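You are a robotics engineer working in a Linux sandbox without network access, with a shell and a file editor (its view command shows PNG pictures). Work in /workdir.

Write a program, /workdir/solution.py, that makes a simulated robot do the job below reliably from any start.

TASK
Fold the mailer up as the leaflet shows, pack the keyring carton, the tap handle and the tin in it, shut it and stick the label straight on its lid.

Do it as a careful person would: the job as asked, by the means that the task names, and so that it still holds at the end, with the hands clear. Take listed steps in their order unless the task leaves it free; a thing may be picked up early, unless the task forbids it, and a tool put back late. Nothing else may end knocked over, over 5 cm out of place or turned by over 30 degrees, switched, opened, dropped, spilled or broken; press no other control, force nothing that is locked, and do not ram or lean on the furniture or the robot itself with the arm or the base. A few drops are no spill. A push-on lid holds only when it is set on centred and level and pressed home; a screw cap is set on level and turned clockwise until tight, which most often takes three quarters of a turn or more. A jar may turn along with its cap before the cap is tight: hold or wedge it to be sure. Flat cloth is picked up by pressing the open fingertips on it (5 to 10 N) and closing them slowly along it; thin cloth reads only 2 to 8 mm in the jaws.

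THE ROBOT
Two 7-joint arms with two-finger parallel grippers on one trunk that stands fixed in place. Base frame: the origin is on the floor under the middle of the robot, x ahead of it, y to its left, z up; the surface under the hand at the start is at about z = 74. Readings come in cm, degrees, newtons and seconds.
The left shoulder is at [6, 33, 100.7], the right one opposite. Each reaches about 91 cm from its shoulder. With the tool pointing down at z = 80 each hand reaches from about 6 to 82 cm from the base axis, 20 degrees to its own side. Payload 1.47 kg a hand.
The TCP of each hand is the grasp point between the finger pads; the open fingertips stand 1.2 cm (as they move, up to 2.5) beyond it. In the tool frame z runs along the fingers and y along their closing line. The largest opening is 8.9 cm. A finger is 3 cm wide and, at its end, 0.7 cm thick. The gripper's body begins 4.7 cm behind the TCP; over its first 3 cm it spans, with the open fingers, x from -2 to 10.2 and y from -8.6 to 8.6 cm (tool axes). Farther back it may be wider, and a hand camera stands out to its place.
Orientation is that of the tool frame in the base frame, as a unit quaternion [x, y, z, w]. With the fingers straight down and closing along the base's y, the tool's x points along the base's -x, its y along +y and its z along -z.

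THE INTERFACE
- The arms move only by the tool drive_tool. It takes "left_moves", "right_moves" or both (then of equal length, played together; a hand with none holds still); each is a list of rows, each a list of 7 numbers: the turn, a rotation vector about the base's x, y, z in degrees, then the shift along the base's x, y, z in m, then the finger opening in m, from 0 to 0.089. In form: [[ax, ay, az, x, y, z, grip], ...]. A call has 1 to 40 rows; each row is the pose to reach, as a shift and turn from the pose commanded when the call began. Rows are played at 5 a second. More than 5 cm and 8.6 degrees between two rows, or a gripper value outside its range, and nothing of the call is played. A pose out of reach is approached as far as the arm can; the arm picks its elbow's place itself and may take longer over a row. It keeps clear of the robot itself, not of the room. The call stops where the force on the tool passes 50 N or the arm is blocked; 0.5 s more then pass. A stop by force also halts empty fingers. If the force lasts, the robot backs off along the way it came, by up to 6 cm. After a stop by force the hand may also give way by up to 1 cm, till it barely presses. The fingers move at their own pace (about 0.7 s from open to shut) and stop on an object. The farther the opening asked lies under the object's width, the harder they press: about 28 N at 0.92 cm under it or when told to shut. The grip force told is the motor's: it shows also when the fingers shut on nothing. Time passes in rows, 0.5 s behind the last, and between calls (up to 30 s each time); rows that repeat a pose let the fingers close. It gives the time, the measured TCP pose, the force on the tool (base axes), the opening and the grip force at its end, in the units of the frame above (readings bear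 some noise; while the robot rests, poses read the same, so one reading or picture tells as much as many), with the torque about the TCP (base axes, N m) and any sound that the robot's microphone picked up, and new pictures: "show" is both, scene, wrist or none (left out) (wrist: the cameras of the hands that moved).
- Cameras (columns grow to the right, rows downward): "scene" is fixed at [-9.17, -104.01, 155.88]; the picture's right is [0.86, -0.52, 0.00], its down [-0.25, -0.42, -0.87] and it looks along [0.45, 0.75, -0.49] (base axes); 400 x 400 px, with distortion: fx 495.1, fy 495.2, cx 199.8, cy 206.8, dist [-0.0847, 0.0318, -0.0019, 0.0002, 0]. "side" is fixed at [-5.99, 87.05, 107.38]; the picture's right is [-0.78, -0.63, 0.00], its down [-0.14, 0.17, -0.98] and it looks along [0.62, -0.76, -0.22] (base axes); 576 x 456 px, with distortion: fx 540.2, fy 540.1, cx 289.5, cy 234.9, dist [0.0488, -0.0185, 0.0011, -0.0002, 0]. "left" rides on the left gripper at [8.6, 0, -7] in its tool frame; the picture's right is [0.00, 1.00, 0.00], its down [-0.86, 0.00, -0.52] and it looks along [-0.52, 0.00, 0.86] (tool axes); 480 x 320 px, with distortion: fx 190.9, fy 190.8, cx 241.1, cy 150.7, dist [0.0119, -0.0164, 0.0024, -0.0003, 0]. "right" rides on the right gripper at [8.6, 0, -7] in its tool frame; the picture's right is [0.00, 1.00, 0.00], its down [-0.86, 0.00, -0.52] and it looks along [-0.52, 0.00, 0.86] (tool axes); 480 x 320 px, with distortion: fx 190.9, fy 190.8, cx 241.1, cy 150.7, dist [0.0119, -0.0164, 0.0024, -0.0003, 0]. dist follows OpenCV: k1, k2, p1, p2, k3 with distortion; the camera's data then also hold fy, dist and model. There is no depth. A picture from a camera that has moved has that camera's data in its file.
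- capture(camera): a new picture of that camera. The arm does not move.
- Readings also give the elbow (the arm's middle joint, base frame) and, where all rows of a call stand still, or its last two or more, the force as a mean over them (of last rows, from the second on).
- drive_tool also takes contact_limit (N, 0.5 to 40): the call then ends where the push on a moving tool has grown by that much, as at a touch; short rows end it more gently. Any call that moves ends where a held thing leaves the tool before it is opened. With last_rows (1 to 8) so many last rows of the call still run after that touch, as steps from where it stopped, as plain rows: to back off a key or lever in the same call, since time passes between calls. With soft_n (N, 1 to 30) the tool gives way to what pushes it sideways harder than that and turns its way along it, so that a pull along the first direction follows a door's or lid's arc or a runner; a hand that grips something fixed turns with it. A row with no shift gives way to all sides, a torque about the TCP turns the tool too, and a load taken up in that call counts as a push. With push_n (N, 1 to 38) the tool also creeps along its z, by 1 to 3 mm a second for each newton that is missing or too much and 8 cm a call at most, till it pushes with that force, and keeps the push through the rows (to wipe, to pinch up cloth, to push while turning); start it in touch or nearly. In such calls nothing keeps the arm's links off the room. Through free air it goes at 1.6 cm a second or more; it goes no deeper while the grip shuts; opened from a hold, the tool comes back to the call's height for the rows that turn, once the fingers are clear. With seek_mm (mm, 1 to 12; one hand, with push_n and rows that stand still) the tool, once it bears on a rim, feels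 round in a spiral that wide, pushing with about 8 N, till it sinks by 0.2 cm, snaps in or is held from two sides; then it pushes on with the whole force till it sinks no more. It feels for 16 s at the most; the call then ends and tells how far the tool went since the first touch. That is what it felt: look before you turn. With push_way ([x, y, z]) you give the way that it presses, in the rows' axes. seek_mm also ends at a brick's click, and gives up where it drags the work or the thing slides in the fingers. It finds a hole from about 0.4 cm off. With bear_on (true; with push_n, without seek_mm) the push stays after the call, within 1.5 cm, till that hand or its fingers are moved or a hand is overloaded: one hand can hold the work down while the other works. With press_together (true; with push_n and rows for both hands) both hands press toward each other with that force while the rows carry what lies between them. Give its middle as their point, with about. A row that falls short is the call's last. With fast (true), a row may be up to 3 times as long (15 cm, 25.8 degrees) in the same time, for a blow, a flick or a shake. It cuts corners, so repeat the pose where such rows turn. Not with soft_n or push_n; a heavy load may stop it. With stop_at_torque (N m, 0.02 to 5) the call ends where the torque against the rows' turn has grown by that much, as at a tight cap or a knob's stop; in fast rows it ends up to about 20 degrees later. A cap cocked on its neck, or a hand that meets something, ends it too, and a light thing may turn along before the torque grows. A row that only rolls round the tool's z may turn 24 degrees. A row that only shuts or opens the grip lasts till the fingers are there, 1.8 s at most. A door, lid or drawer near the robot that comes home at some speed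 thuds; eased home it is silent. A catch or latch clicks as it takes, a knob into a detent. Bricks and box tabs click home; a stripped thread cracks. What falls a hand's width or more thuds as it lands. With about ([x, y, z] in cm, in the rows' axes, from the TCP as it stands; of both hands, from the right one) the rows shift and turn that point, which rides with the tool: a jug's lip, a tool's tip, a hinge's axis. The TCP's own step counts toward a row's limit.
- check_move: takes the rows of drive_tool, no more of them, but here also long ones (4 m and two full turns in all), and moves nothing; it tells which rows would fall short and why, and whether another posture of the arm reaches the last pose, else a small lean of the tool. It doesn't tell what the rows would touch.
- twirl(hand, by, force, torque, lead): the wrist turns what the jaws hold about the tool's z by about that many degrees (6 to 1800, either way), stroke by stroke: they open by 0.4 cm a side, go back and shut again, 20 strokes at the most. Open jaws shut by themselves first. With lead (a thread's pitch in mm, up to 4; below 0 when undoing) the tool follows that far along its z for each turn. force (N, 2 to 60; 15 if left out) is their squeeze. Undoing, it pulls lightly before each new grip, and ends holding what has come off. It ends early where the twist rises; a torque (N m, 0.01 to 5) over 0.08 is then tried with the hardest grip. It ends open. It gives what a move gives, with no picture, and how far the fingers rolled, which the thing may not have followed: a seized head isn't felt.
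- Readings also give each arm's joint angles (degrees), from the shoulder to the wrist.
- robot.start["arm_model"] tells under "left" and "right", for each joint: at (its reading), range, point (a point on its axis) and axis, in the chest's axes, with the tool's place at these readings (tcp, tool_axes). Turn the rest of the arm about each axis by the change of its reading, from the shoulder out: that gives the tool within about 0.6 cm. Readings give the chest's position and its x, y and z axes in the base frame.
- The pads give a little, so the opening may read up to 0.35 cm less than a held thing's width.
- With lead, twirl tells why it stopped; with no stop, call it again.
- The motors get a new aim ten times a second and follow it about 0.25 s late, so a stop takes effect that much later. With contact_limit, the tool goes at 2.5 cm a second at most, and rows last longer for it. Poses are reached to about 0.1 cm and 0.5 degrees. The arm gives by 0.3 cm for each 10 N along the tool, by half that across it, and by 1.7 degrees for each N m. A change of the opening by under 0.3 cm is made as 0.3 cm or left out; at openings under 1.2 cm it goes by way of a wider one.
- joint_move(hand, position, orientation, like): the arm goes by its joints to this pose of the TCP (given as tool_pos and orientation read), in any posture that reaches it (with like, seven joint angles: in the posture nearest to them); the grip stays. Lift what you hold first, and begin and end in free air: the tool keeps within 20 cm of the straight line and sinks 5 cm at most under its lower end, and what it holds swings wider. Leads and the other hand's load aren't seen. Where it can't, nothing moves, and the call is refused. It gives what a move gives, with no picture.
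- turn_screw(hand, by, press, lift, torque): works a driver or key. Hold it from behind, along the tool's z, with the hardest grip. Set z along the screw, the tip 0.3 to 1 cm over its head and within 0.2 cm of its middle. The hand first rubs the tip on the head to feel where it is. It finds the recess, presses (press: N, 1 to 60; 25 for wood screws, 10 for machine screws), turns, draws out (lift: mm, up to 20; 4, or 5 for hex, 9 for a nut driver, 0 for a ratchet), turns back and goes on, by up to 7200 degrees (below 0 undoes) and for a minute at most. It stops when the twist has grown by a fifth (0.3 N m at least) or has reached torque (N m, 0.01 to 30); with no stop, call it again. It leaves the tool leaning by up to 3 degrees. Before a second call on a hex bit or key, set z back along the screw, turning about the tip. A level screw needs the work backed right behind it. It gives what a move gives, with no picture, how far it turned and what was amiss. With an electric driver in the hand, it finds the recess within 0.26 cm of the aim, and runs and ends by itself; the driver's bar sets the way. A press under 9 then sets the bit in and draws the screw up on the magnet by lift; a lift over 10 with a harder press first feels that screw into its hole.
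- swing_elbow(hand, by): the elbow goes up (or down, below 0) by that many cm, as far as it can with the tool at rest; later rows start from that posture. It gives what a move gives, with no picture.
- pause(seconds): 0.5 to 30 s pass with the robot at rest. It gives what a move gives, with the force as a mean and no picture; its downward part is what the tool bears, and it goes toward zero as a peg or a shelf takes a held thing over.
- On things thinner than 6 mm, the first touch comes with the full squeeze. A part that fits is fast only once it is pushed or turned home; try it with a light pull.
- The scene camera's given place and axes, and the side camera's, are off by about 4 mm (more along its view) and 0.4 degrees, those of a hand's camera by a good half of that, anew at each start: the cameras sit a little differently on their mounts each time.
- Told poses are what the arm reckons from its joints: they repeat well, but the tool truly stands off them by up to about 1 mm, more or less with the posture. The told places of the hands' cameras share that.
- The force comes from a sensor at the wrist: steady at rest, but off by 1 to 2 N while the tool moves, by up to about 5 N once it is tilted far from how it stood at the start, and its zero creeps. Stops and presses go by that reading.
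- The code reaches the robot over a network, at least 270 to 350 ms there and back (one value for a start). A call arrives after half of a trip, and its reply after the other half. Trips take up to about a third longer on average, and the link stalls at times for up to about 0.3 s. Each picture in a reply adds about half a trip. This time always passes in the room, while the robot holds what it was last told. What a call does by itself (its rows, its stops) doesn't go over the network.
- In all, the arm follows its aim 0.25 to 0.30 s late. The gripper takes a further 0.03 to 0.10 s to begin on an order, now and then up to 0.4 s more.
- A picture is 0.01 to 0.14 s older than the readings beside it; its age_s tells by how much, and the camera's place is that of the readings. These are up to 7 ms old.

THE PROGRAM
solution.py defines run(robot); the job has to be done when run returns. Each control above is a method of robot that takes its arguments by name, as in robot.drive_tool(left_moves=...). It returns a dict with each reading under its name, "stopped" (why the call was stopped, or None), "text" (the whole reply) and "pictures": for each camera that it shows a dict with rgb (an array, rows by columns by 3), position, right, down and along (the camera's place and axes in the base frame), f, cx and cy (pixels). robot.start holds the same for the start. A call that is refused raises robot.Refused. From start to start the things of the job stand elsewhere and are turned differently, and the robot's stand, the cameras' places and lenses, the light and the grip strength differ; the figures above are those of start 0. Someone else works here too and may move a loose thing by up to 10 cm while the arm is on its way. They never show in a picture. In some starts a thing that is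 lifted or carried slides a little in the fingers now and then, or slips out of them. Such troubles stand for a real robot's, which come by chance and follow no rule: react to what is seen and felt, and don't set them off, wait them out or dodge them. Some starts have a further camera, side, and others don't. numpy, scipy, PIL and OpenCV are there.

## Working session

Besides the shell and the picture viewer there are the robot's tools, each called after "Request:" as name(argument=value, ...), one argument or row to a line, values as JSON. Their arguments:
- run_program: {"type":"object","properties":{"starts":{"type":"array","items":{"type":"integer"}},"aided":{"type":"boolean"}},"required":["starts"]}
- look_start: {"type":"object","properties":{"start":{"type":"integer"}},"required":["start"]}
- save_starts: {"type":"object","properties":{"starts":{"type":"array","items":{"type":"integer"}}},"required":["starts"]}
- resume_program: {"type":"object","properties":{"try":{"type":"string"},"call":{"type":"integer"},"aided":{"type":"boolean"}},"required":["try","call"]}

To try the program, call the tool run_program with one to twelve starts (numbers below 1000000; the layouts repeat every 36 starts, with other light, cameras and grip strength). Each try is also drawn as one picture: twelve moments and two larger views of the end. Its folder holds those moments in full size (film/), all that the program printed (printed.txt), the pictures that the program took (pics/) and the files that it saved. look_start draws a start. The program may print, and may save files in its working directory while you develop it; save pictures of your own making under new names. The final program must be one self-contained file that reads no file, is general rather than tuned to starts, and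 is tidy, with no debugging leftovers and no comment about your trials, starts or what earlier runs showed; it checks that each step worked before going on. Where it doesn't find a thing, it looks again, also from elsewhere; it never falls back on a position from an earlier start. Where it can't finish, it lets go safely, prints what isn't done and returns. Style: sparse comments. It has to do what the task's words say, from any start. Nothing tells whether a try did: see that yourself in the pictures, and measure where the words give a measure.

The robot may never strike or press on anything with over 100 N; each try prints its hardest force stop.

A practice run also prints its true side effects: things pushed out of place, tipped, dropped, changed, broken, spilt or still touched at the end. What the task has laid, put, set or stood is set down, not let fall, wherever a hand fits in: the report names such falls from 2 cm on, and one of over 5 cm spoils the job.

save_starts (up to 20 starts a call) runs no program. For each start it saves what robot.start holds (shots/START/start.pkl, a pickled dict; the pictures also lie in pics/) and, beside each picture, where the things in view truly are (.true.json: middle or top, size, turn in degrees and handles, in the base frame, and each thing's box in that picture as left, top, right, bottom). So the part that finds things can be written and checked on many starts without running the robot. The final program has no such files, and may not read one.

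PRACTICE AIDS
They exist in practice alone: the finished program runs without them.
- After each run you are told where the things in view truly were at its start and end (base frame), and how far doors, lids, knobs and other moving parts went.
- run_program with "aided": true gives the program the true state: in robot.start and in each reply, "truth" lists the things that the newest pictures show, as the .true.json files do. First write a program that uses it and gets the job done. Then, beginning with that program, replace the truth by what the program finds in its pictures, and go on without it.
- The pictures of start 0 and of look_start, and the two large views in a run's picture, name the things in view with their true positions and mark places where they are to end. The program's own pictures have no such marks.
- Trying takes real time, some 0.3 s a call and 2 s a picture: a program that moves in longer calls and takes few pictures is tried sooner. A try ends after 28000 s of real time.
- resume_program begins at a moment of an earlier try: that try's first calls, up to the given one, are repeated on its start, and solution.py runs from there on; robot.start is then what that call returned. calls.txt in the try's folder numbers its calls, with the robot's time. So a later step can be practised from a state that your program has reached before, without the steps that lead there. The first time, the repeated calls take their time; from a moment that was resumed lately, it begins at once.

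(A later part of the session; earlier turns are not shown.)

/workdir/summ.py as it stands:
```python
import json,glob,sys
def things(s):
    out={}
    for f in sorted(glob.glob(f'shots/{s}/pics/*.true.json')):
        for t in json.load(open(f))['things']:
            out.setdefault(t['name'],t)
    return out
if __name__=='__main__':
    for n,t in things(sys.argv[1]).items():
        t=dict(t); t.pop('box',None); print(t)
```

View /tmp/m_side_0.png

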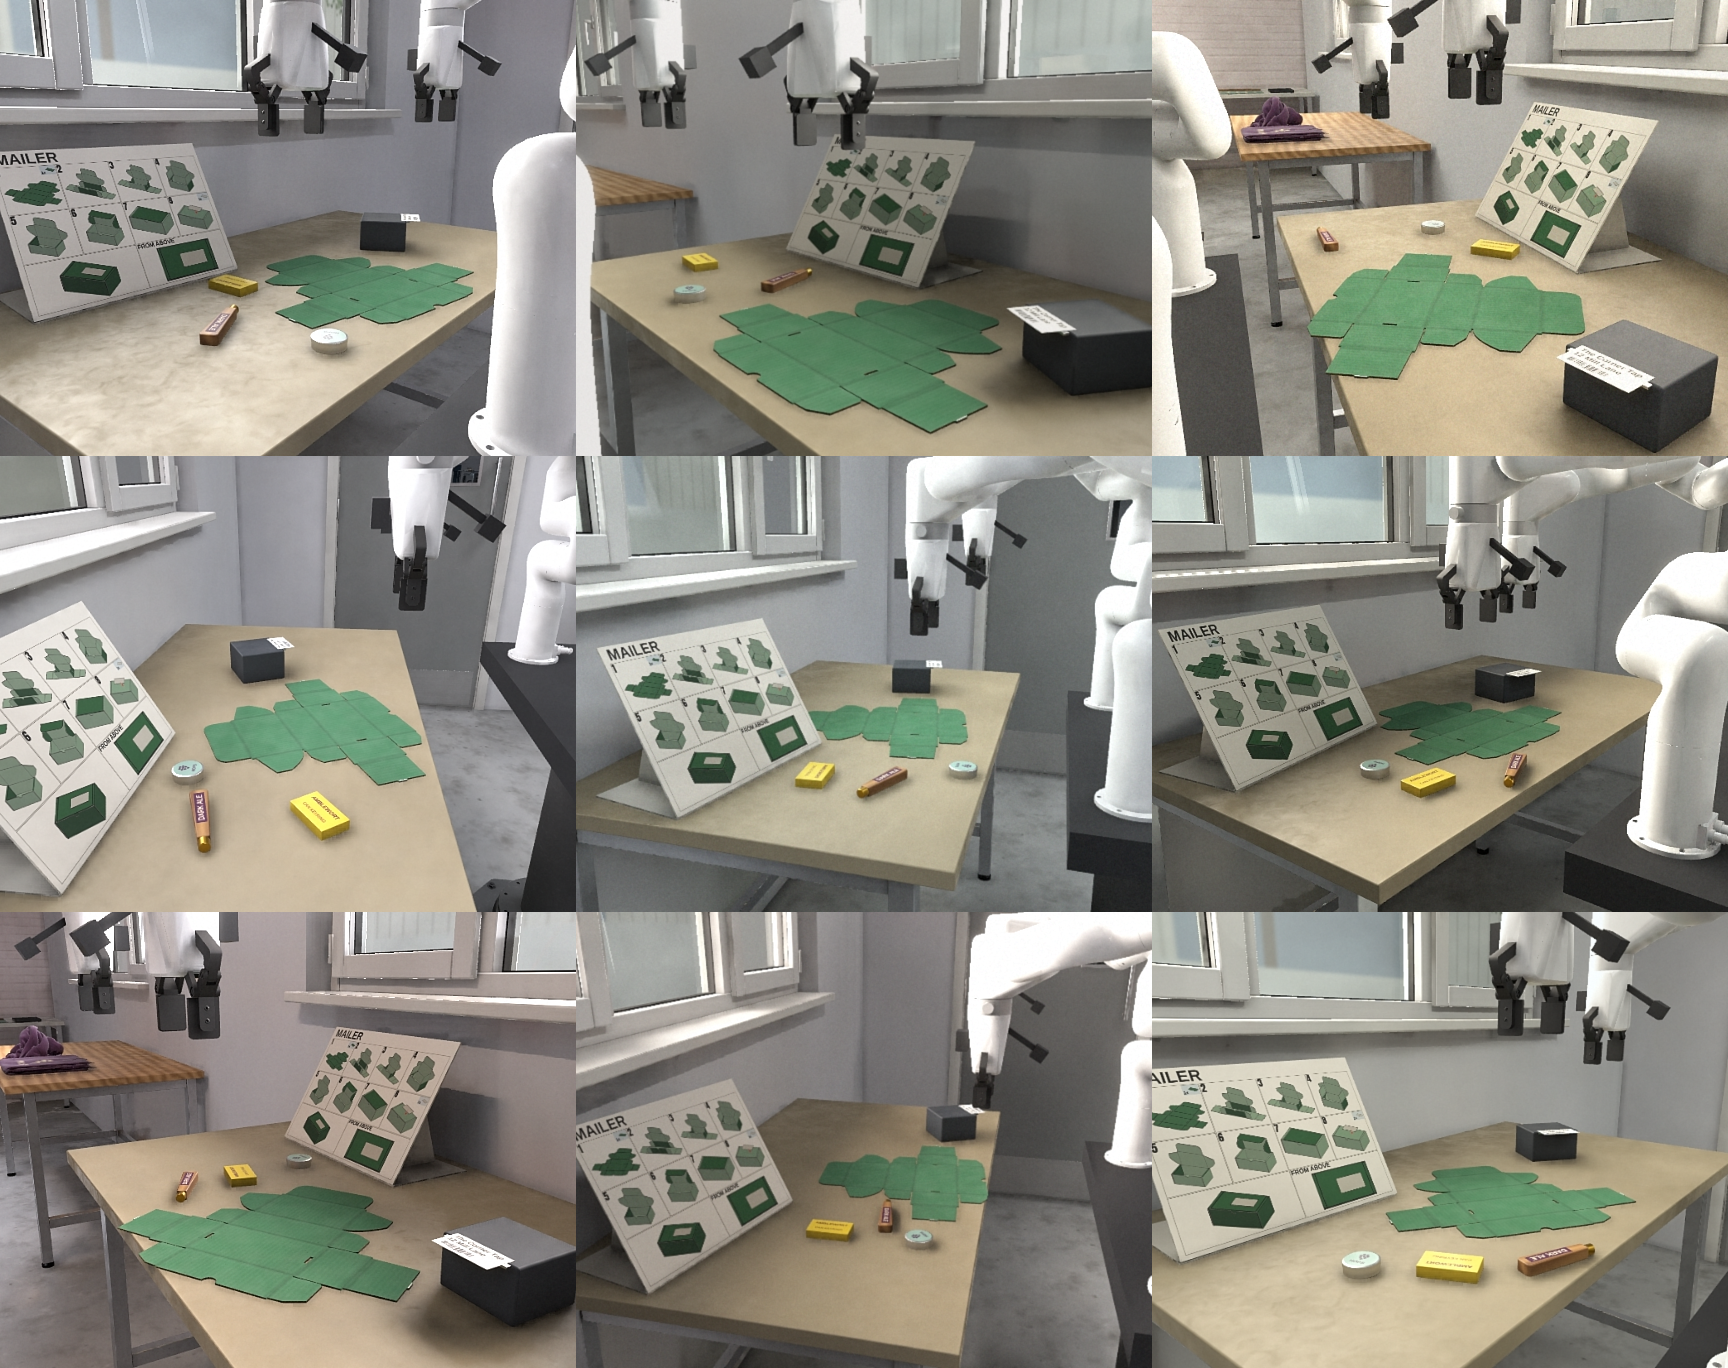

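View /tmp/m_right_0.png

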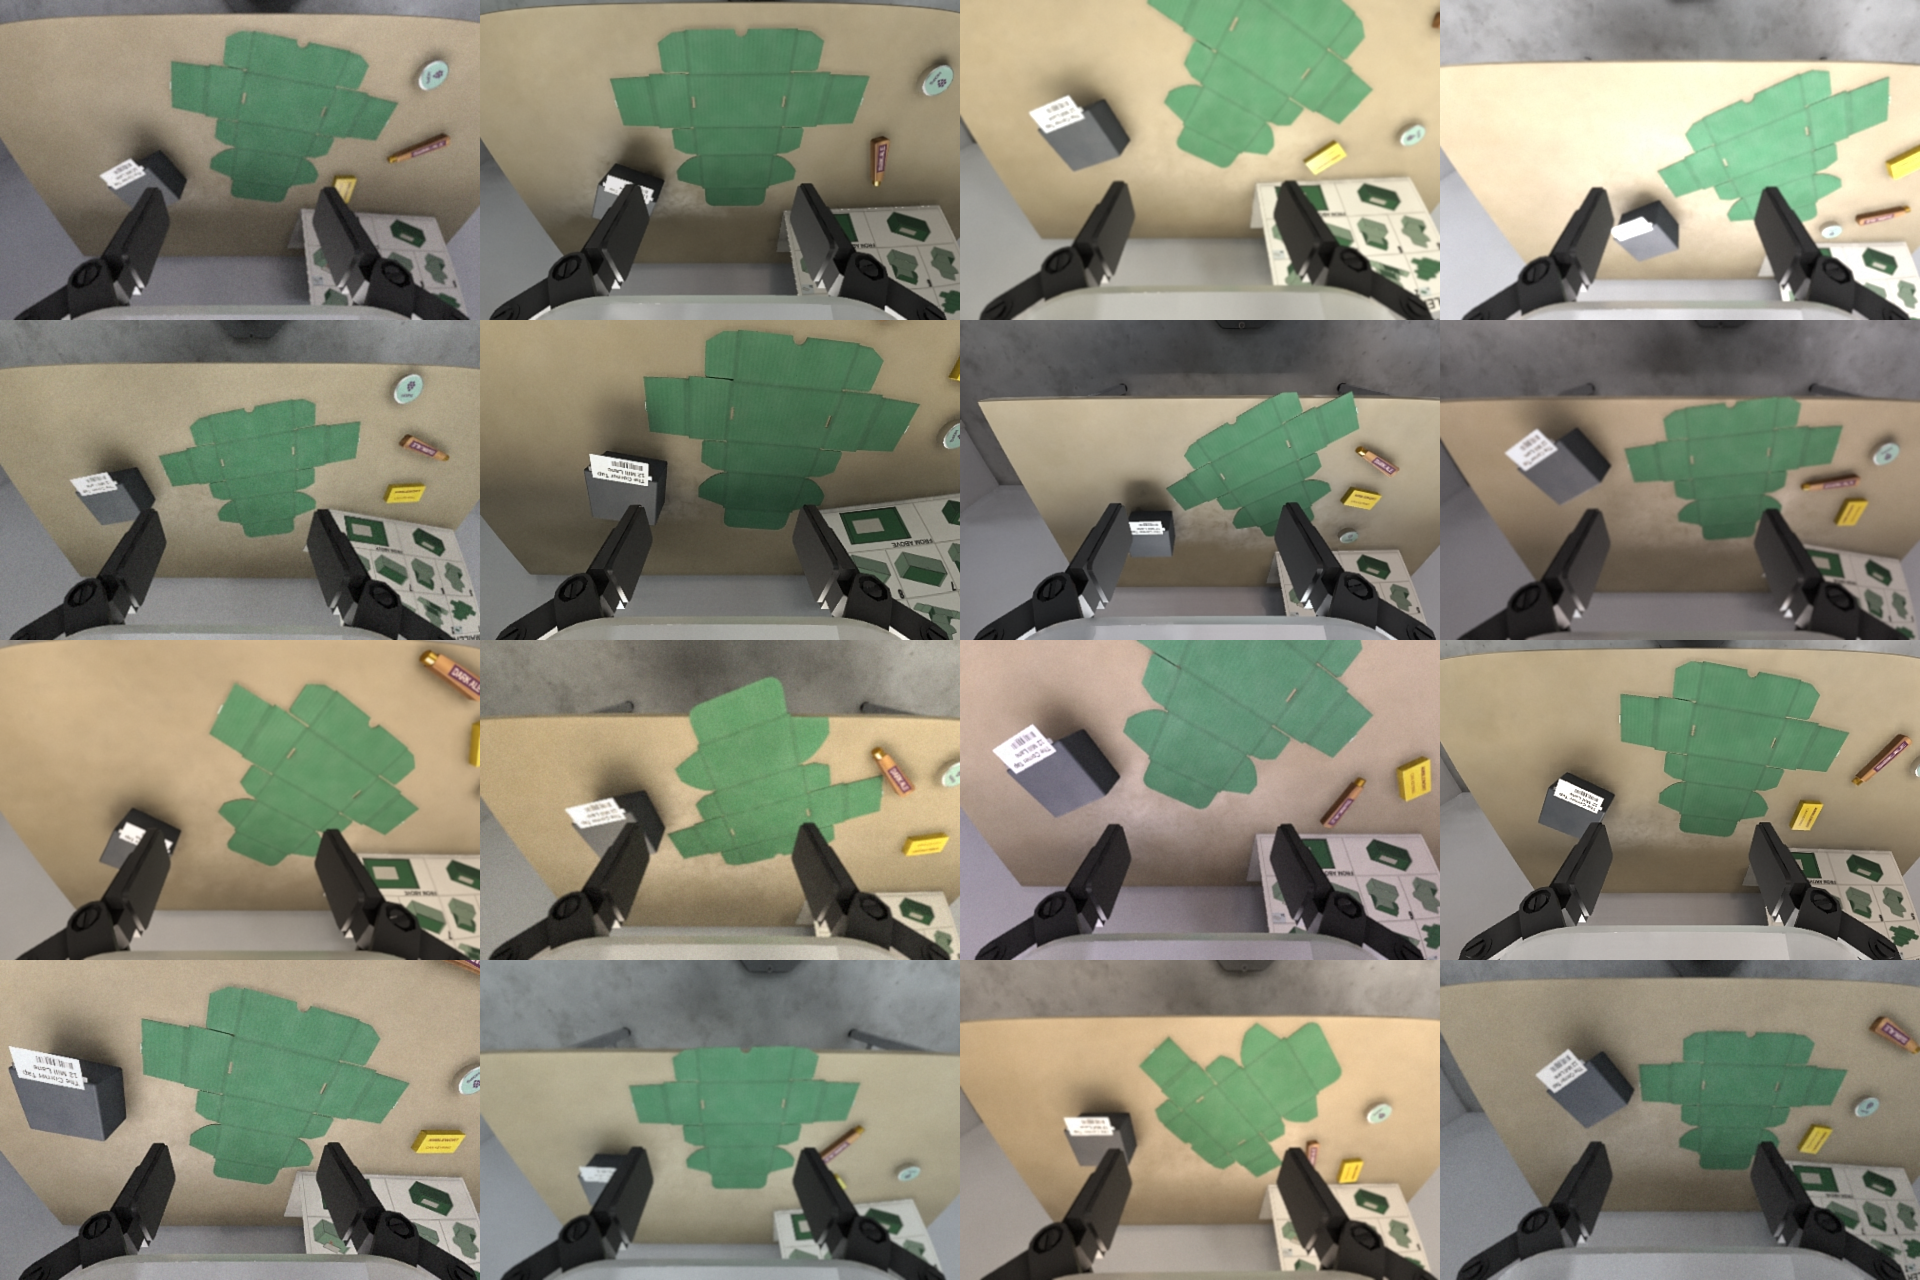

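```bash
cd /workdir; python3 - <<'E'
from summ import *
names={}
for s in range(36):
    for n,t in things(s).items(): names.setdefault(n,[]).append(s)
for n,v in names.items(): print(n,len(v),v[:6])
for s in range(36):
    T=things(s)
    for n in T:
        if ('lid' in n or 'flap' in n or 'leaf' in n) : 
            t=dict(T[n]); t.pop('box',None); print(s,t)
    if s>12: break
E
cat > dev.py <<'E'
import numpy as np, json, pickle
from scipy.spatial.transform import Rotation as Rot, Slerp
DOWN=Rot.from_quat([0,1,0,0])
def rz(d): return Rot.from_euler('z',d,degrees=True)
def ry(d): return Rot.from_euler('y',d,degrees=True)
def rx(d): return Rot.from_euler('x',d,degrees=True)
def axes(z,y):
    z=np.array(z,float); z/=np.linalg.norm(z); y=np.array(y,float); y-=z*(y@z); y/=np.linalg.norm(y)
    return Rot.from_matrix(np.c_[np.cross(y,z),y,z])
class Bot:
    def __init__(s,robot):
        s.r=robot; s.last=robot.start; s.cmd={}; s.grip={}
        for h in ('left','right'):
            s.sync(h); s.grip[h]=min(8.9,s.last[h+'_opening'])
    def sync(s,h):
        s.cmd[h]=(np.array(s.last[h+'_tool_pos'],float),Rot.from_quat(s.last[h+'_orientation']))
    def pos(s,h): return np.array(s.last[h+'_tool_pos'],float)
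    def force(s,h): return np.array(s.last[h+'_ft_force'],float)
    def go(s,left=None,right=None,step=3.0,turn=8.0,show=None,hold=0,**kw):
        """left/right: lists of (p,R,grip) waypoints of equal length"""
        ways={h:w for h,w in (('left',left),('right',right)) if w is not None}
        ways={h:([w] if isinstance(w,tuple) else w) for h,w in ways.items()}
        cur={h:(s.cmd[h][0],s.cmd[h][1],s.grip[h]) for h in ways}
        rows={h:[] for h in ways}
        for k in range(len(next(iter(ways.values())))):
            nxt={}; n=1
            for h in ways:
                p,R,g=ways[h][k]; p0,R0,g0=cur[h]
                p=p0 if p is None else np.array(p,float); R=R0 if R is None else R; g=g0 if g is None else g
                nxt[h]=(p,R,g)
                n=max(n,int(np.ceil(np.linalg.norm(p-p0)/step-1e-6)),int(np.ceil(np.degrees((R*R0.inv()).magnitude())/turn-1e-6)))
            for h in ways:
                p,R,g=nxt[h]; p0,R0,g0=cur[h]; rv=(R*R0.inv()).as_rotvec()
                for i in range(1,n+1):
                    t=i/n; rows[h].append((p0+(p-p0)*t,Rot.from_rotvec(rv*t)*R0,g0+(g-g0)*t))
            cur=nxt
        for h in ways: rows[h]+=[rows[h][-1]]*hold
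        N=len(next(iter(rows.values())))
        for a in range(0,N,40):
            args={}
            for h in ways:
                p0,R0=s.cmd[h]
                args[h+'_moves']=[[*map(float,np.degrees((R*R0.inv()).as_rotvec())),*map(float,(p-p0)/100),float(np.clip(g/100,0,0.089))] for p,R,g in rows[h][a:a+40]]
            if show and a+40>=N: args['show']=show
            s.last=s.r.drive_tool(**args,**kw)
            for h in ways:
                p,R,g=rows[h][a:a+40][-1]; s.cmd[h]=(p,R); s.grip[h]=g
            if s.last['stopped']:
                print('STOPPED',s.last['stopped'])
                for h in ways: s.sync(h)
                break
        for h in ways:
            e=np.linalg.norm(s.pos(h)-s.cmd[h][0]); ea=np.degrees((Rot.from_quat(s.last[h+'_orientation'])*s.cmd[h][1].inv()).magnitude())
            if e>0.4 or ea>2: print('  off',h,round(e,2),round(ea,1), s.last[h+'_joint angles'])
        return s.last
    def snap(s,cam):
        r=s.r.capture(camera=cam); s.cap=r; return r
def truth(r): 
    t=r.get('truth',[])
    if isinstance(t,dict): t=t.get('things',t)
    return {x['name']:x for x in t}
def angles(r):
    return {n.replace('mailer ',''):round(t['now']) for n,t in truth(r).items() if 'now' in t}
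E
cat > solution.py <<'E'
import sys; sys.path.insert(0,'/workdir')
from dev import *
def run(robot):
    b=Bot(robot)
    print(robot.start.get('truth'))
    # leaflet close-ups
    r=b.go(left=([58,30,100],ry(-20)*DOWN,8.9),show='wrist'); print(r['text']); print([k for k in r])
    b.go(left=([62,22,97],ry(-25)*DOWN,8.9),show='wrist')
    b.go(left=([62,38,97],ry(-25)*DOWN,8.9),show='wrist')
    b.go(left=([64,30,84],ry(-25)*DOWN,8.9),show='wrist')
    b.go(left=([45,35,100],DOWN,8.9))
    # blank close-ups, camera straight down
    C=ry(31)*DOWN
    for p in ([40,0,90],[55,-3,88],[35,-12,80],[55,-12,80]):
        b.go(right=(p,C,8.9),show='wrist')
    b.go(right=([48,-30,95],DOWN,8.9))
    r=b.go(right=([50,-36,86],rz(29)*ry(15)*DOWN,8.9),show='wrist')
    r=b.go(right=([44,-40,79],rz(29)*ry(-30)*DOWN,8.9),show='wrist')
    print(r['text']); print(r['truth'])
E
```

```text
mailer 36 [0, 1, 2, 3, 4, 5]
keyring carton 36 [0, 1, 2, 3, 4, 5]
mailer inside 36 [0, 1, 2, 3, 4, 5]
tap handle 36 [0, 1, 2, 3, 4, 5]
tin 36 [0, 1, 2, 3, 4, 5]
label 36 [0, 1, 2, 3, 4, 5]
mailer right outer wall 34 [0, 1, 2, 3, 4, 5]
mailer left inner wall 21 [0, 2, 3, 4, 6, 7]
mailer right front ear 31 [0, 1, 3, 4, 5, 6]
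mailer right wall top 32 [0, 1, 3, 4, 5, 6]
mailer right inner wall 30 [0, 1, 3, 5, 6, 7]
mailer left wall top 18 [0, 2, 3, 4, 6, 7]
mailer right back ear 29 [0, 1, 2, 5, 8, 9]
mailer front wall 30 [0, 1, 3, 4, 5, 6]
mailer back wall 27 [0, 1, 2, 5, 8, 9]
mailer left outer wall 20 [0, 1, 2, 3, 4, 6]
mailer left front ear 22 [1, 2, 3, 4, 5, 6]
mailer left back ear 12 [1, 2, 3, 4, 6, 7]
mailer right lid wing 18 [2, 5, 8, 9, 10, 11]
mailer lid 13 [2, 8, 9, 10, 11, 14]
mailer left lid wing 6 [4, 9, 10, 14, 16, 17]
label feeder 11 [5, 15, 16, 17, 21, 23]
mailer tuck flap 6 [9, 10, 14, 17, 32, 34]
2 {'name': 'mailer right lid wing', 'centre': [49.7, -5.5, 74.1], 'handles': [[49.3, -8.2, 74.1]], 'moves': 'turns', 'axis': [-0.88, 0.48, 0.0], 'pivot': [50.8, -3.2, 74.1], 'now': 0.0, 'shut_open': [90.0, 0.0]}
2 {'name': 'mailer lid', 'centre': [54.9, 3.9, 74.1], 'moves': 'turns', 'axis': [-0.48, -0.88, 0.0], 'pivot': [50.5, 6.3, 74.1], 'now': -0.0, 'shut_open': [90.0, 0.0]}
4 {'name': 'mailer left lid wing', 'centre': [65.6, 12.6, 74.1], 'handles': [[66.1, 15.3, 74.1]], 'moves': 'turns', 'axis': [0.98, 0.18, 0.0], 'pivot': [66.0, 10.1, 74.1], 'now': 0.0, 'shut_open': [90.0, 0.0]}
5 {'name': 'mailer right lid wing', 'centre': [69.8, -3.1, 74.1], 'handles': [[70.5, -5.8, 74.1]], 'moves': 'turns', 'axis': [-1.0, 0.09, 0.0], 'pivot': [69.9, -0.6, 74.1], 'now': 0.0, 'shut_open': [90.0, 0.0]}
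8 {'name': 'mailer right lid wing', 'centre': [61.9, -12.7, 74.1], 'handles': [[61.3, -15.4, 74.1]], 'moves': 'turns', 'axis': [-0.86, 0.51, 0.0], 'pivot': [63.0, -10.5, 74.1], 'now': 0.0, 'shut_open': [90.0, 0.0]}
8 {'name': 'mailer lid', 'centre': [67.4, -3.5, 74.1], 'moves': 'turns', 'axis': [-0.51, -0.86, 0.0], 'pivot': [63.1, -1.0, 74.1], 'now': -0.0, 'shut_open': [90.0, 0.0]}
9 {'name': 'mailer tuck flap', 'centre': [45.4, -7.9, 74.1], 'handles': [[43.3, -8.7, 74.1]], 'moves': 'turns', 'axis': [-0.34, 0.94, 0.0], 'pivot': [48.3, -6.9, 74.1], 'now': -0.0, 'shut_open': [90.0, 0.0]}
9 {'name': 'mailer lid', 'centre': [52.9, -5.2, 74.1], 'moves': 'turns', 'axis': [-0.34, 0.94, 0.0], 'pivot': [57.6, -3.5, 74.1], 'now': -0.0, 'shut_open': [90.0, 0.0]}
9 {'name': 'mailer left lid wing', 'centre': [56.6, -15.2, 74.1], 'handles': [[56.6, -18.0, 74.1]], 'moves': 'turns', 'axis': [-0.94, -0.34, 0.0], 'pivot': [55.9, -12.9, 74.1], 'now': 0.0, 'shut_open': [90.0, 0.0]}
9 {'name': 'mailer right lid wing', 'centre': [49.4, 4.9, 74.1], 'handles': [[47.6, 7.0, 74.1]], 'moves': 'turns', 'axis': [0.94, 0.34, 0.0], 'pivot': [50.3, 2.6, 74.1], 'now': 0.0, 'shut_open': [90.0, 0.0]}
10 {'name': 'mailer lid', 'centre': [55.1, -1.2, 74.1], 'moves': 'turns', 'axis': [-0.48, -0.88, 0.0], 'pivot': [50.7, 1.2, 74.1], 'now': -0.0, 'shut_open': [90.0, 0.0]}
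10 {'name': 'mailer right lid wing', 'centre': [49.9, -10.5, 74.1], 'handles': [[49.5, -13.3, 74.1]], 'moves': 'turns', 'axis': [-0.88, 0.48, 0.0], 'pivot': [51.0, -8.3, 74.1], 'now': 0.0, 'shut_open': [90.0, 0.0]}
10 {'name': 'mailer tuck flap', 'centre': [62.1, -5.0, 74.1], 'handles': [[64.1, -6.1, 74.1]], 'moves': 'turns', 'axis': [-0.48, -0.88, 0.0], 'pivot': [59.4, -3.5, 74.1], 'now': -0.0, 'shut_open': [90.0, 0.0]}
10 {'name': 'mailer left lid wing', 'centre': [60.1, 8.3, 74.1], 'handles': [[62.2, 10.1, 74.1]], 'moves': 'turns', 'axis': [0.88, -0.48, 0.0], 'pivot': [58.9, 6.1, 74.1], 'now': 0.0, 'shut_open': [90.0, 0.0]}
11 {'name': 'mailer right lid wing', 'centre': [56.2, -6.1, 74.1], 'handles': [[56.7, -8.9, 74.1]], 'moves': 'turns', 'axis': [-0.99, 0.15, 0.0], 'pivot': [56.5, -3.7, 74.1], 'now': 0.0, 'shut_open': [90.0, 0.0]}
11 {'name': 'mailer lid', 'centre': [57.9, 4.4, 74.1], 'moves': 'turns', 'axis': [-0.15, -0.99, 0.0], 'pivot': [52.9, 5.2, 74.1], 'now': -0.0, 'shut_open': [90.0, 0.0]}
```

Request:
run_program(
  starts=[0],
  aided=true,
)

```text
start 0: the program ran to its end; ended at 29 s after 12 calls; force stops 0; side effects: none; picture: runs/003_start0/film.png
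truly, at the start (base frame, cm): mailer middle [41.9, -0.4, 74.1], turned -100.0 degrees; keyring carton middle [64.9, 17.5, 74.8], turned 1.0 degrees; mailer inside top [42.3, -0.4, 74.3], turned -100.0 degrees; tap handle middle [52.5, 32.3, 74.9], turned 118.0 degrees; tin middle [35.6, 27.1, 74.9], turned 21.0 degrees; label middle [54.5, -34.6, 81.6], turned -61.0 degrees; mailer right outer wall middle [39.7, -12.9, 74.1], turned to -0.0 degrees (shut 90.0, open 0.0); mailer left inner wall middle [45.3, 19.5, 74.1], turned to -0.0 degrees (shut 90.0, open 0.0); mailer right front ear middle [31.7, -10.0, 74.1], turned to -0.0 degrees (shut 90.0, open 0.0); mailer right wall top middle [39.0, -16.6, 74.1], turned to -0.0 degrees (shut 90.0, open 0.0); mailer right inner wall middle [38.4, -20.2, 74.1], turned to -0.0 degrees (shut 90.0, open 0.0); mailer left wall top middle [44.7, 15.9, 74.1], turned to -0.0 degrees (shut 90.0, open 0.0); mailer right back ear middle [48.2, -12.9, 74.1], turned to 0.0 degrees (shut 90.0, open 0.0); mailer front wall middle [33.5, 1.1, 74.1], turned to 0.0 degrees (shut 90.0, open 0.0); mailer back wall middle [50.3, -1.8, 74.1], turned to -0.0 degrees (shut 90.0, open 0.0); mailer left outer wall middle [44.1, 12.2, 74.1], turned to -0.0 degrees (shut 90.0, open 0.0)
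truly, at the end (base frame, cm): mailer middle [41.9, -0.4, 74.1], turned -100.0 degrees; keyring carton middle [64.9, 17.5, 74.8], turned 1.0 degrees; mailer inside top [42.3, -0.4, 74.3], turned -100.0 degrees; tap handle middle [52.5, 32.3, 74.9], turned 118.0 degrees; tin middle [35.6, 27.1, 74.9], turned 21.0 degrees; label middle [54.5, -34.6, 81.6], turned -61.0 degrees; label feeder middle [59.9, -31.7, 77.7], turned -61.0 degrees; mailer right inner wall middle [38.4, -20.2, 74.1], turned to -0.0 degrees (shut 90.0, open 0.0); mailer right wall top middle [39.0, -16.6, 74.1], turned to -0.0 degrees (shut 90.0, open 0.0); mailer right outer wall middle [39.7, -12.9, 74.1], turned to -0.0 degrees (shut 90.0, open 0.0); mailer right back ear middle [48.2, -12.9, 74.1], turned to 0.0 degrees (shut 90.0, open 0.0); mailer right lid wing middle [56.7, -13.8, 74.1], turned to 0.0 degrees (shut 90.0, open 0.0); mailer left inner wall middle [45.3, 19.5, 74.1], turned to -0.0 degrees (shut 90.0, open 0.0); mailer left wall top middle [44.7, 15.9, 74.1], turned to -0.0 degrees (shut 90.0, open 0.0); mailer right front ear middle [31.7, -10.0, 74.1], turned to -0.0 degrees (shut 90.0, open 0.0); mailer left outer wall middle [44.1, 12.2, 74.1], turned to -0.0 degrees (shut 90.0, open 0.0)
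truly, parts that move: mailer right outer wall turns from 90 (shut) to 0 (open) degrees: -0 at the start, -0 to -0 on the way, -0 at the end; mailer left inner wall turns from 90 (shut) to 0 (open) degrees: -0 at the start, -0 to -0 on the way, -0 at the end; mailer right front ear turns from 90 (shut) to 0 (open) degrees: -0 at the start, -0 to -0 on the way, -0 at the end; mailer right wall top turns from 90 (shut) to 0 (open) degrees: -0 at the start, -0 to -0 on the way, -0 at the end; mailer right inner wall turns from 90 (shut) to 0 (open) degrees: -0 at the start, -0 to -0 on the way, -0 at the end; mailer left wall top turns from 90 (shut) to 0 (open) degrees: -0 at the start, -0 to -0 on the way, -0 at the end; mailer right back ear turns from 90 (shut) to 0 (open) degrees: 0 at the start, 0 to 0 on the way, 0 at the end; mailer front wall turns from 90 (shut) to 0 (open) degrees: 0 at the start, 0 to 0 on the way, 0 at the end
4.9, 17.5, 74.8], 'size': [8.5, 5.0, 1.7], 'yaw': 1.0, 'tilt': 0, 'foot_top_z': [74.0, 75.7]}, {'name': 'mailer inside', 'top': [42.3, -0.4, 74.3], 'size': [14.2, 7.6], 'yaw': -100.0}, {'name': 'tap handle', 'centre': [52.5, 32.3, 74.9], 'size': [12.9, 2.9, 1.8], 'yaw': 118.0, 'tilt': 0, 'foot_top_z': [74.0, 75.8]}, {'name': 'tin', 'centre': [35.6, 27.1, 74.9], 'size': [5.4, 5.4, 1.8], 'yaw': 21.0, 'tilt': 0, 'foot_top_z': [74.0, 75.8]}, {'name': 'label', 'centre': [54.5, -34.6, 81.6], 'size': [8.9, 4.4, 0.0], 'yaw': -61.0, 'tilt': 0, 'foot_top_z': [81.5, 81.6]}, {'name': 'label feeder', 'centre': [59.9, -31.7, 77.7], 'size': [12.0, 11.8, 7.5], 'yaw': -61.0, 'tilt': 0, 'foot_top_z': [74.0, 81.5]}, {'name': 'mailer right inner wall', 'centre': [38.4, -20.2, 74.1], 'handles': [[38.0, -22.8, 74.1]], 'moves': 'turns', 'axis': [-0.99, 0.17, 0.0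], 'pivot': [39.0, -16.9, 74.1], 'now': -0.0, 'shut_open': [90.0, 0.0]}, {'name': 'mailer right wall top', 'centre': [39.0, -16.6, 74.1], 'moves': 'turns', 'axis': [-0.99, 0.17, 0.0], 'pivot': [39.1, -16.3, 74.1], 'now': -0.0, 'shut_open': [90.0, 0.0]}, {'name': 'mailer right outer wall', 'centre': [39.7, -12.9, 74.1], 'moves': 'turns', 'axis': [-0.99, 0.17, 0.0], 'pivot': [40.3, -9.6, 74.1], 'now': -0.0, 'shut_open': [90.0, 0.0]}, {'name': 'mailer right back ear', 'centre': [48.2, -12.9, 74.1], 'handles': [[47.6, -14.5, 74.1]], 'moves': 'turns', 'axis': [-0.99, 0.17, 0.0], 'pivot': [48.8, -10.7, 74.1], 'now': 0.0, 'shut_open': [90.0, 0.0]}, {'name': 'mailer right lid wing', 'centre': [56.7, -13.8, 74.1], 'handles': [[57.1, -16.5, 74.1]], 'moves': 'turns', 'axis': [-0.99, 0.17, 0.0], 'pivot': [57.0, -11.3, 74.1], 'now': 0.0, 'shut_open': [90.0, 0.0]}, {'name': 'mailer left inner wall', 'centre': [45.3, 19.5, 74.1], 'handles': [[45.8, 22.0, 74.1]], 'moves': 'turns', 'axis': [0.99, -0.17, 0.0], 'pivot': [44.8, 16.2, 74.1], 'now': -0.0, 'shut_open': [90.0, 0.0]}, {'name': 'mailer left wall top', 'centre': [44.7, 15.9, 74.1], 'moves': 'turns', 'axis': [0.99, -0.17, 0.0], 'pivot': [44.6, 15.5, 74.1], 'now': -0.0, 'shut_open': [90.0, 0.0]}, {'name': 'mailer right front ear', 'centre': [31.7, -10.0, 74.1], 'handles': [[31.7, -11.7, 74.1]], 'moves': 'turns', 'axis': [-0.99, 0.17, 0.0], 'pivot': [31.8, -7.7, 74.1], 'now': -0.0, 'shut_open': [90.0, 0.0]}, {'name': 'mailer left outer wall', 'centre': [44.1, 12.2, 74.1], 'moves': 'turns', 'axis': [0.99, -0.17, 0.0], 'pivot': [43.5, 8.8, 74.1], 'now': -0.0, 'shut_open': [90.0, 0.0]}]
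```

```bash
cd /workdir; ls runs/003_start0 runs/003_start0/pics; cat runs/003_start0/calls.txt | cut -c1-200; grep -v "^\[{" runs/003_start0/printed.txt | cut -c1-300 | head -50; cat > mont.py <<'E'
import sys
from PIL import Image, ImageDraw
import os
def mont(files,n,scale,out,rot=False):
    ims=[Image.open(f).convert('RGB') for f in files]
    if rot: ims=[i.rotate(180) for i in ims]
    ims=[i.resize((int(i.width*scale),int(i.height*scale)),Image.LANCZOS) for i in ims]
    w=max(i.width for i in ims); h=max(i.height for i in ims)
    M=Image.new('RGB',(w*n,h*((len(ims)+n-1)//n)))
    for k,i in enumerate(ims):
        ImageDraw.Draw(i).text((3,3),os.path.basename(files[k]),fill=(255,255,0))
        M.paste(i,((k%n)*w,(k//n)*h))
    M.save(out)
if __name__=='__main__':
    a=sys.argv[1:]; rot='-r' in a; a=[x for x in a if x!='-r']
    mont(a[2:],int(a[0]),float(a[1]),'/tmp/m.png',rot)
E
python3 mont.py -r 2 2 $(ls runs/003_start0/pics/*left.png | grep -v 000_ | head -4)
```

```text
runs/003_start0:
calls.txt
film
film.png
pics
printed.txt
solution.py

runs/003_start0/pics:
000_left.json
000_left.png
000_right.json
000_right.png
000_scene.json
000_scene.png
000_side.json
000_side.png
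001_left.json
001_left.png
002_left.json
002_left.png
003_left.json
003_left.png
005_left.json
005_left.png
008_right.json
008_right.png
009_right.json
009_right.png
010_right.json
010_right.png
012_right.json
012_right.png
015_right.json
015_right.png
016_right.json
016_right.png
1 2.1 s drive_tool
2 3.9 s drive_tool
3 6.6 s drive_tool
4 8.8 s drive_tool
5 11.7 s drive_tool
6 13.9 s drive_tool
7 16.1 s drive_tool
8 18.7 s drive_tool
9 21.1 s drive_tool
10 24.0 s drive_tool
11 26.1 s drive_tool
12 28.3 s drive_tool
clock: 2.1
left_tool_pos: [58.06, 30.07, 99.96]
left_orientation: [0.0, 0.985, -0.002, 0.171]
left_ft_force: [0.0, 0.1, -0.2]
left_wrist_torque: [-0.03, -0.01, -0.02]
left_opening: 8.87
left_finger_force: 0.0
left_joint angles: [29.7, -5.1, -25.5, 123.3, -5.0, 41.6, -173.0]
left_elbow: [8.99, 33.9, 130.28]
right_tool_pos: [37.94, -9.51, 106.68]
right_orientation: [-0.001, 1.0, 0.0, 0.0]
right_ft_force: [0.0, 0.1, 0.1]
right_wrist_torque: [-0.02, 0.01, -0.01]
right_opening: 8.87
right_finger_force: 0.0
right_joint angles: [50.4, -16.4, -12.1, 117.0, -3.5, 79.2, -140.5]
right_elbow: [4.69, -36.29, 130.29]
left joints allow a turn about the tool's z of: [0.0, -350.0]
chest position: [-0.02, -0.0, 100.7]
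chest axes: [[1.0, -0.0001, 0.0], [0.0001, 1.0, 0.0], [0.0, 0.0, 1.0]]
['stopped', 'text', 'clock', 'left_tool_pos', 'left_orientation', 'left_ft_force', 'left_wrist_torque', 'left_opening', 'left_finger_force', 'left_joint angles', 'left_elbow', 'right_tool_pos', 'right_orientation', 'right_ft_force', 'right_wrist_torque', 'right_opening', 'right_finger_force', 'right
clock: 28.3
left_tool_pos: [44.99, 35.03, 99.97]
left_orientation: [-0.002, 1.0, -0.001, 0.001]
left_ft_force: [0.0, 0.2, -0.3]
left_wrist_torque: [-0.03, -0.01, 0.0]
left_opening: 8.87
left_finger_force: 0.1
left_joint angles: [-116.0, 32.8, 124.5, 127.0, -27.5, 74.8, -158.8]
left_elbow: [3.99, 46.9, 126.9]
right_tool_pos: [43.96, -39.95, 79.03]
right_orientation: [-0.242, 0.935, 0.065, 0.25]
right_ft_force: [0.3, 0.1, 0.1]
right_wrist_torque: [-0.04, 0.04, 0.0]
right_opening: 8.87
right_finger_force: 0.0
right_joint angles: [61.9, -64.1, -101.7, 153.2, -90.4, 32.0, -175.4]
right_elbow: [-2.09, -59.1, 112.51]
right joints allow a turn about the tool's z of: [350.0, 0.0]
chest position: [-0.02, -0.0, 100.7]
chest axes: [[1.0, -0.0001, 0.0], [0.0001, 1.0, 0.0], [0.0, 0.0, 1.0]]
```

View /tmp/m.png

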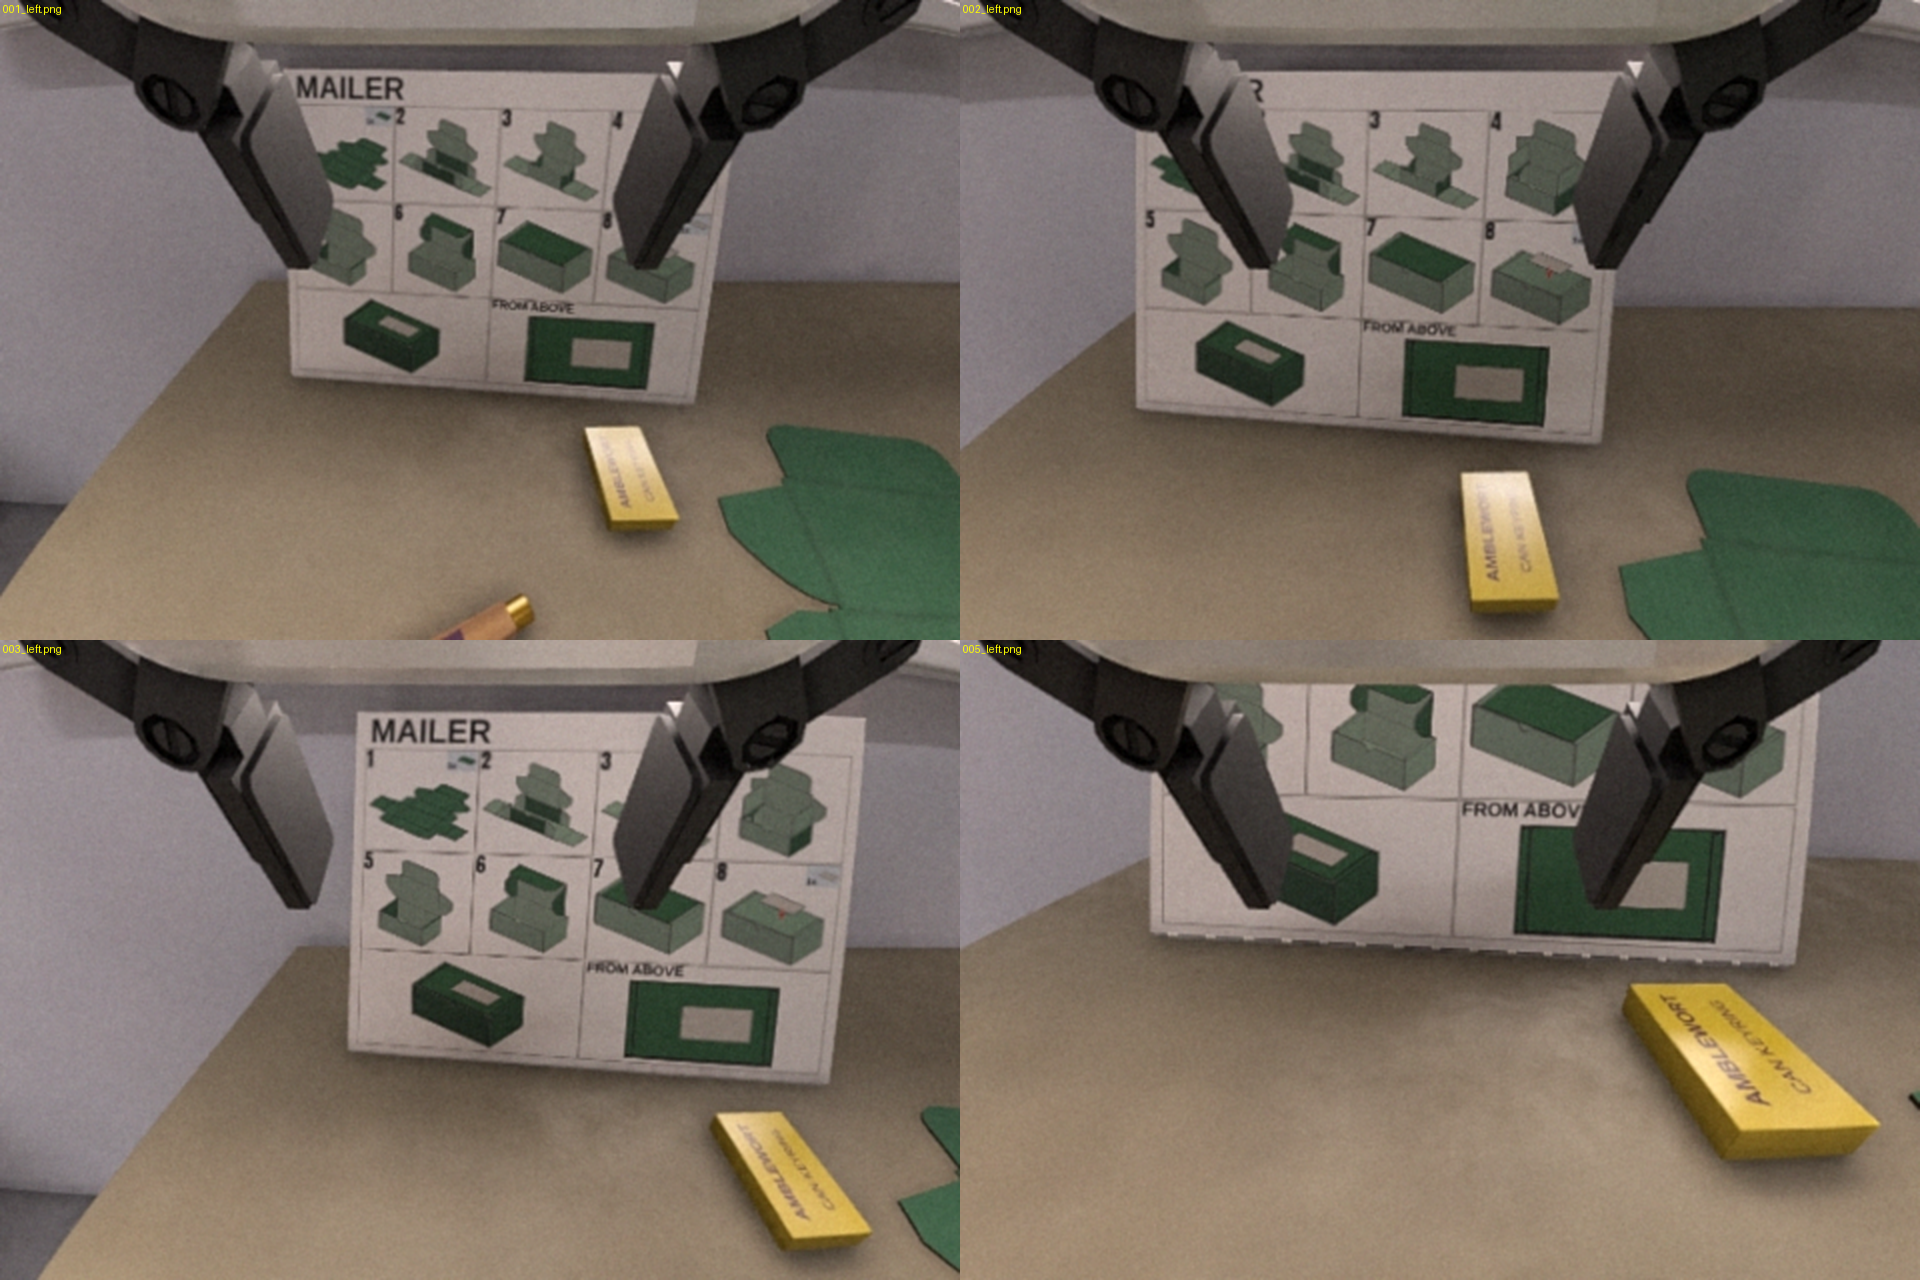

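```bash
cd /workdir; python3 mont.py -r 2 2 runs/003_start0/pics/{008,009,015,016}_right.png
```

```text
(no output)
```

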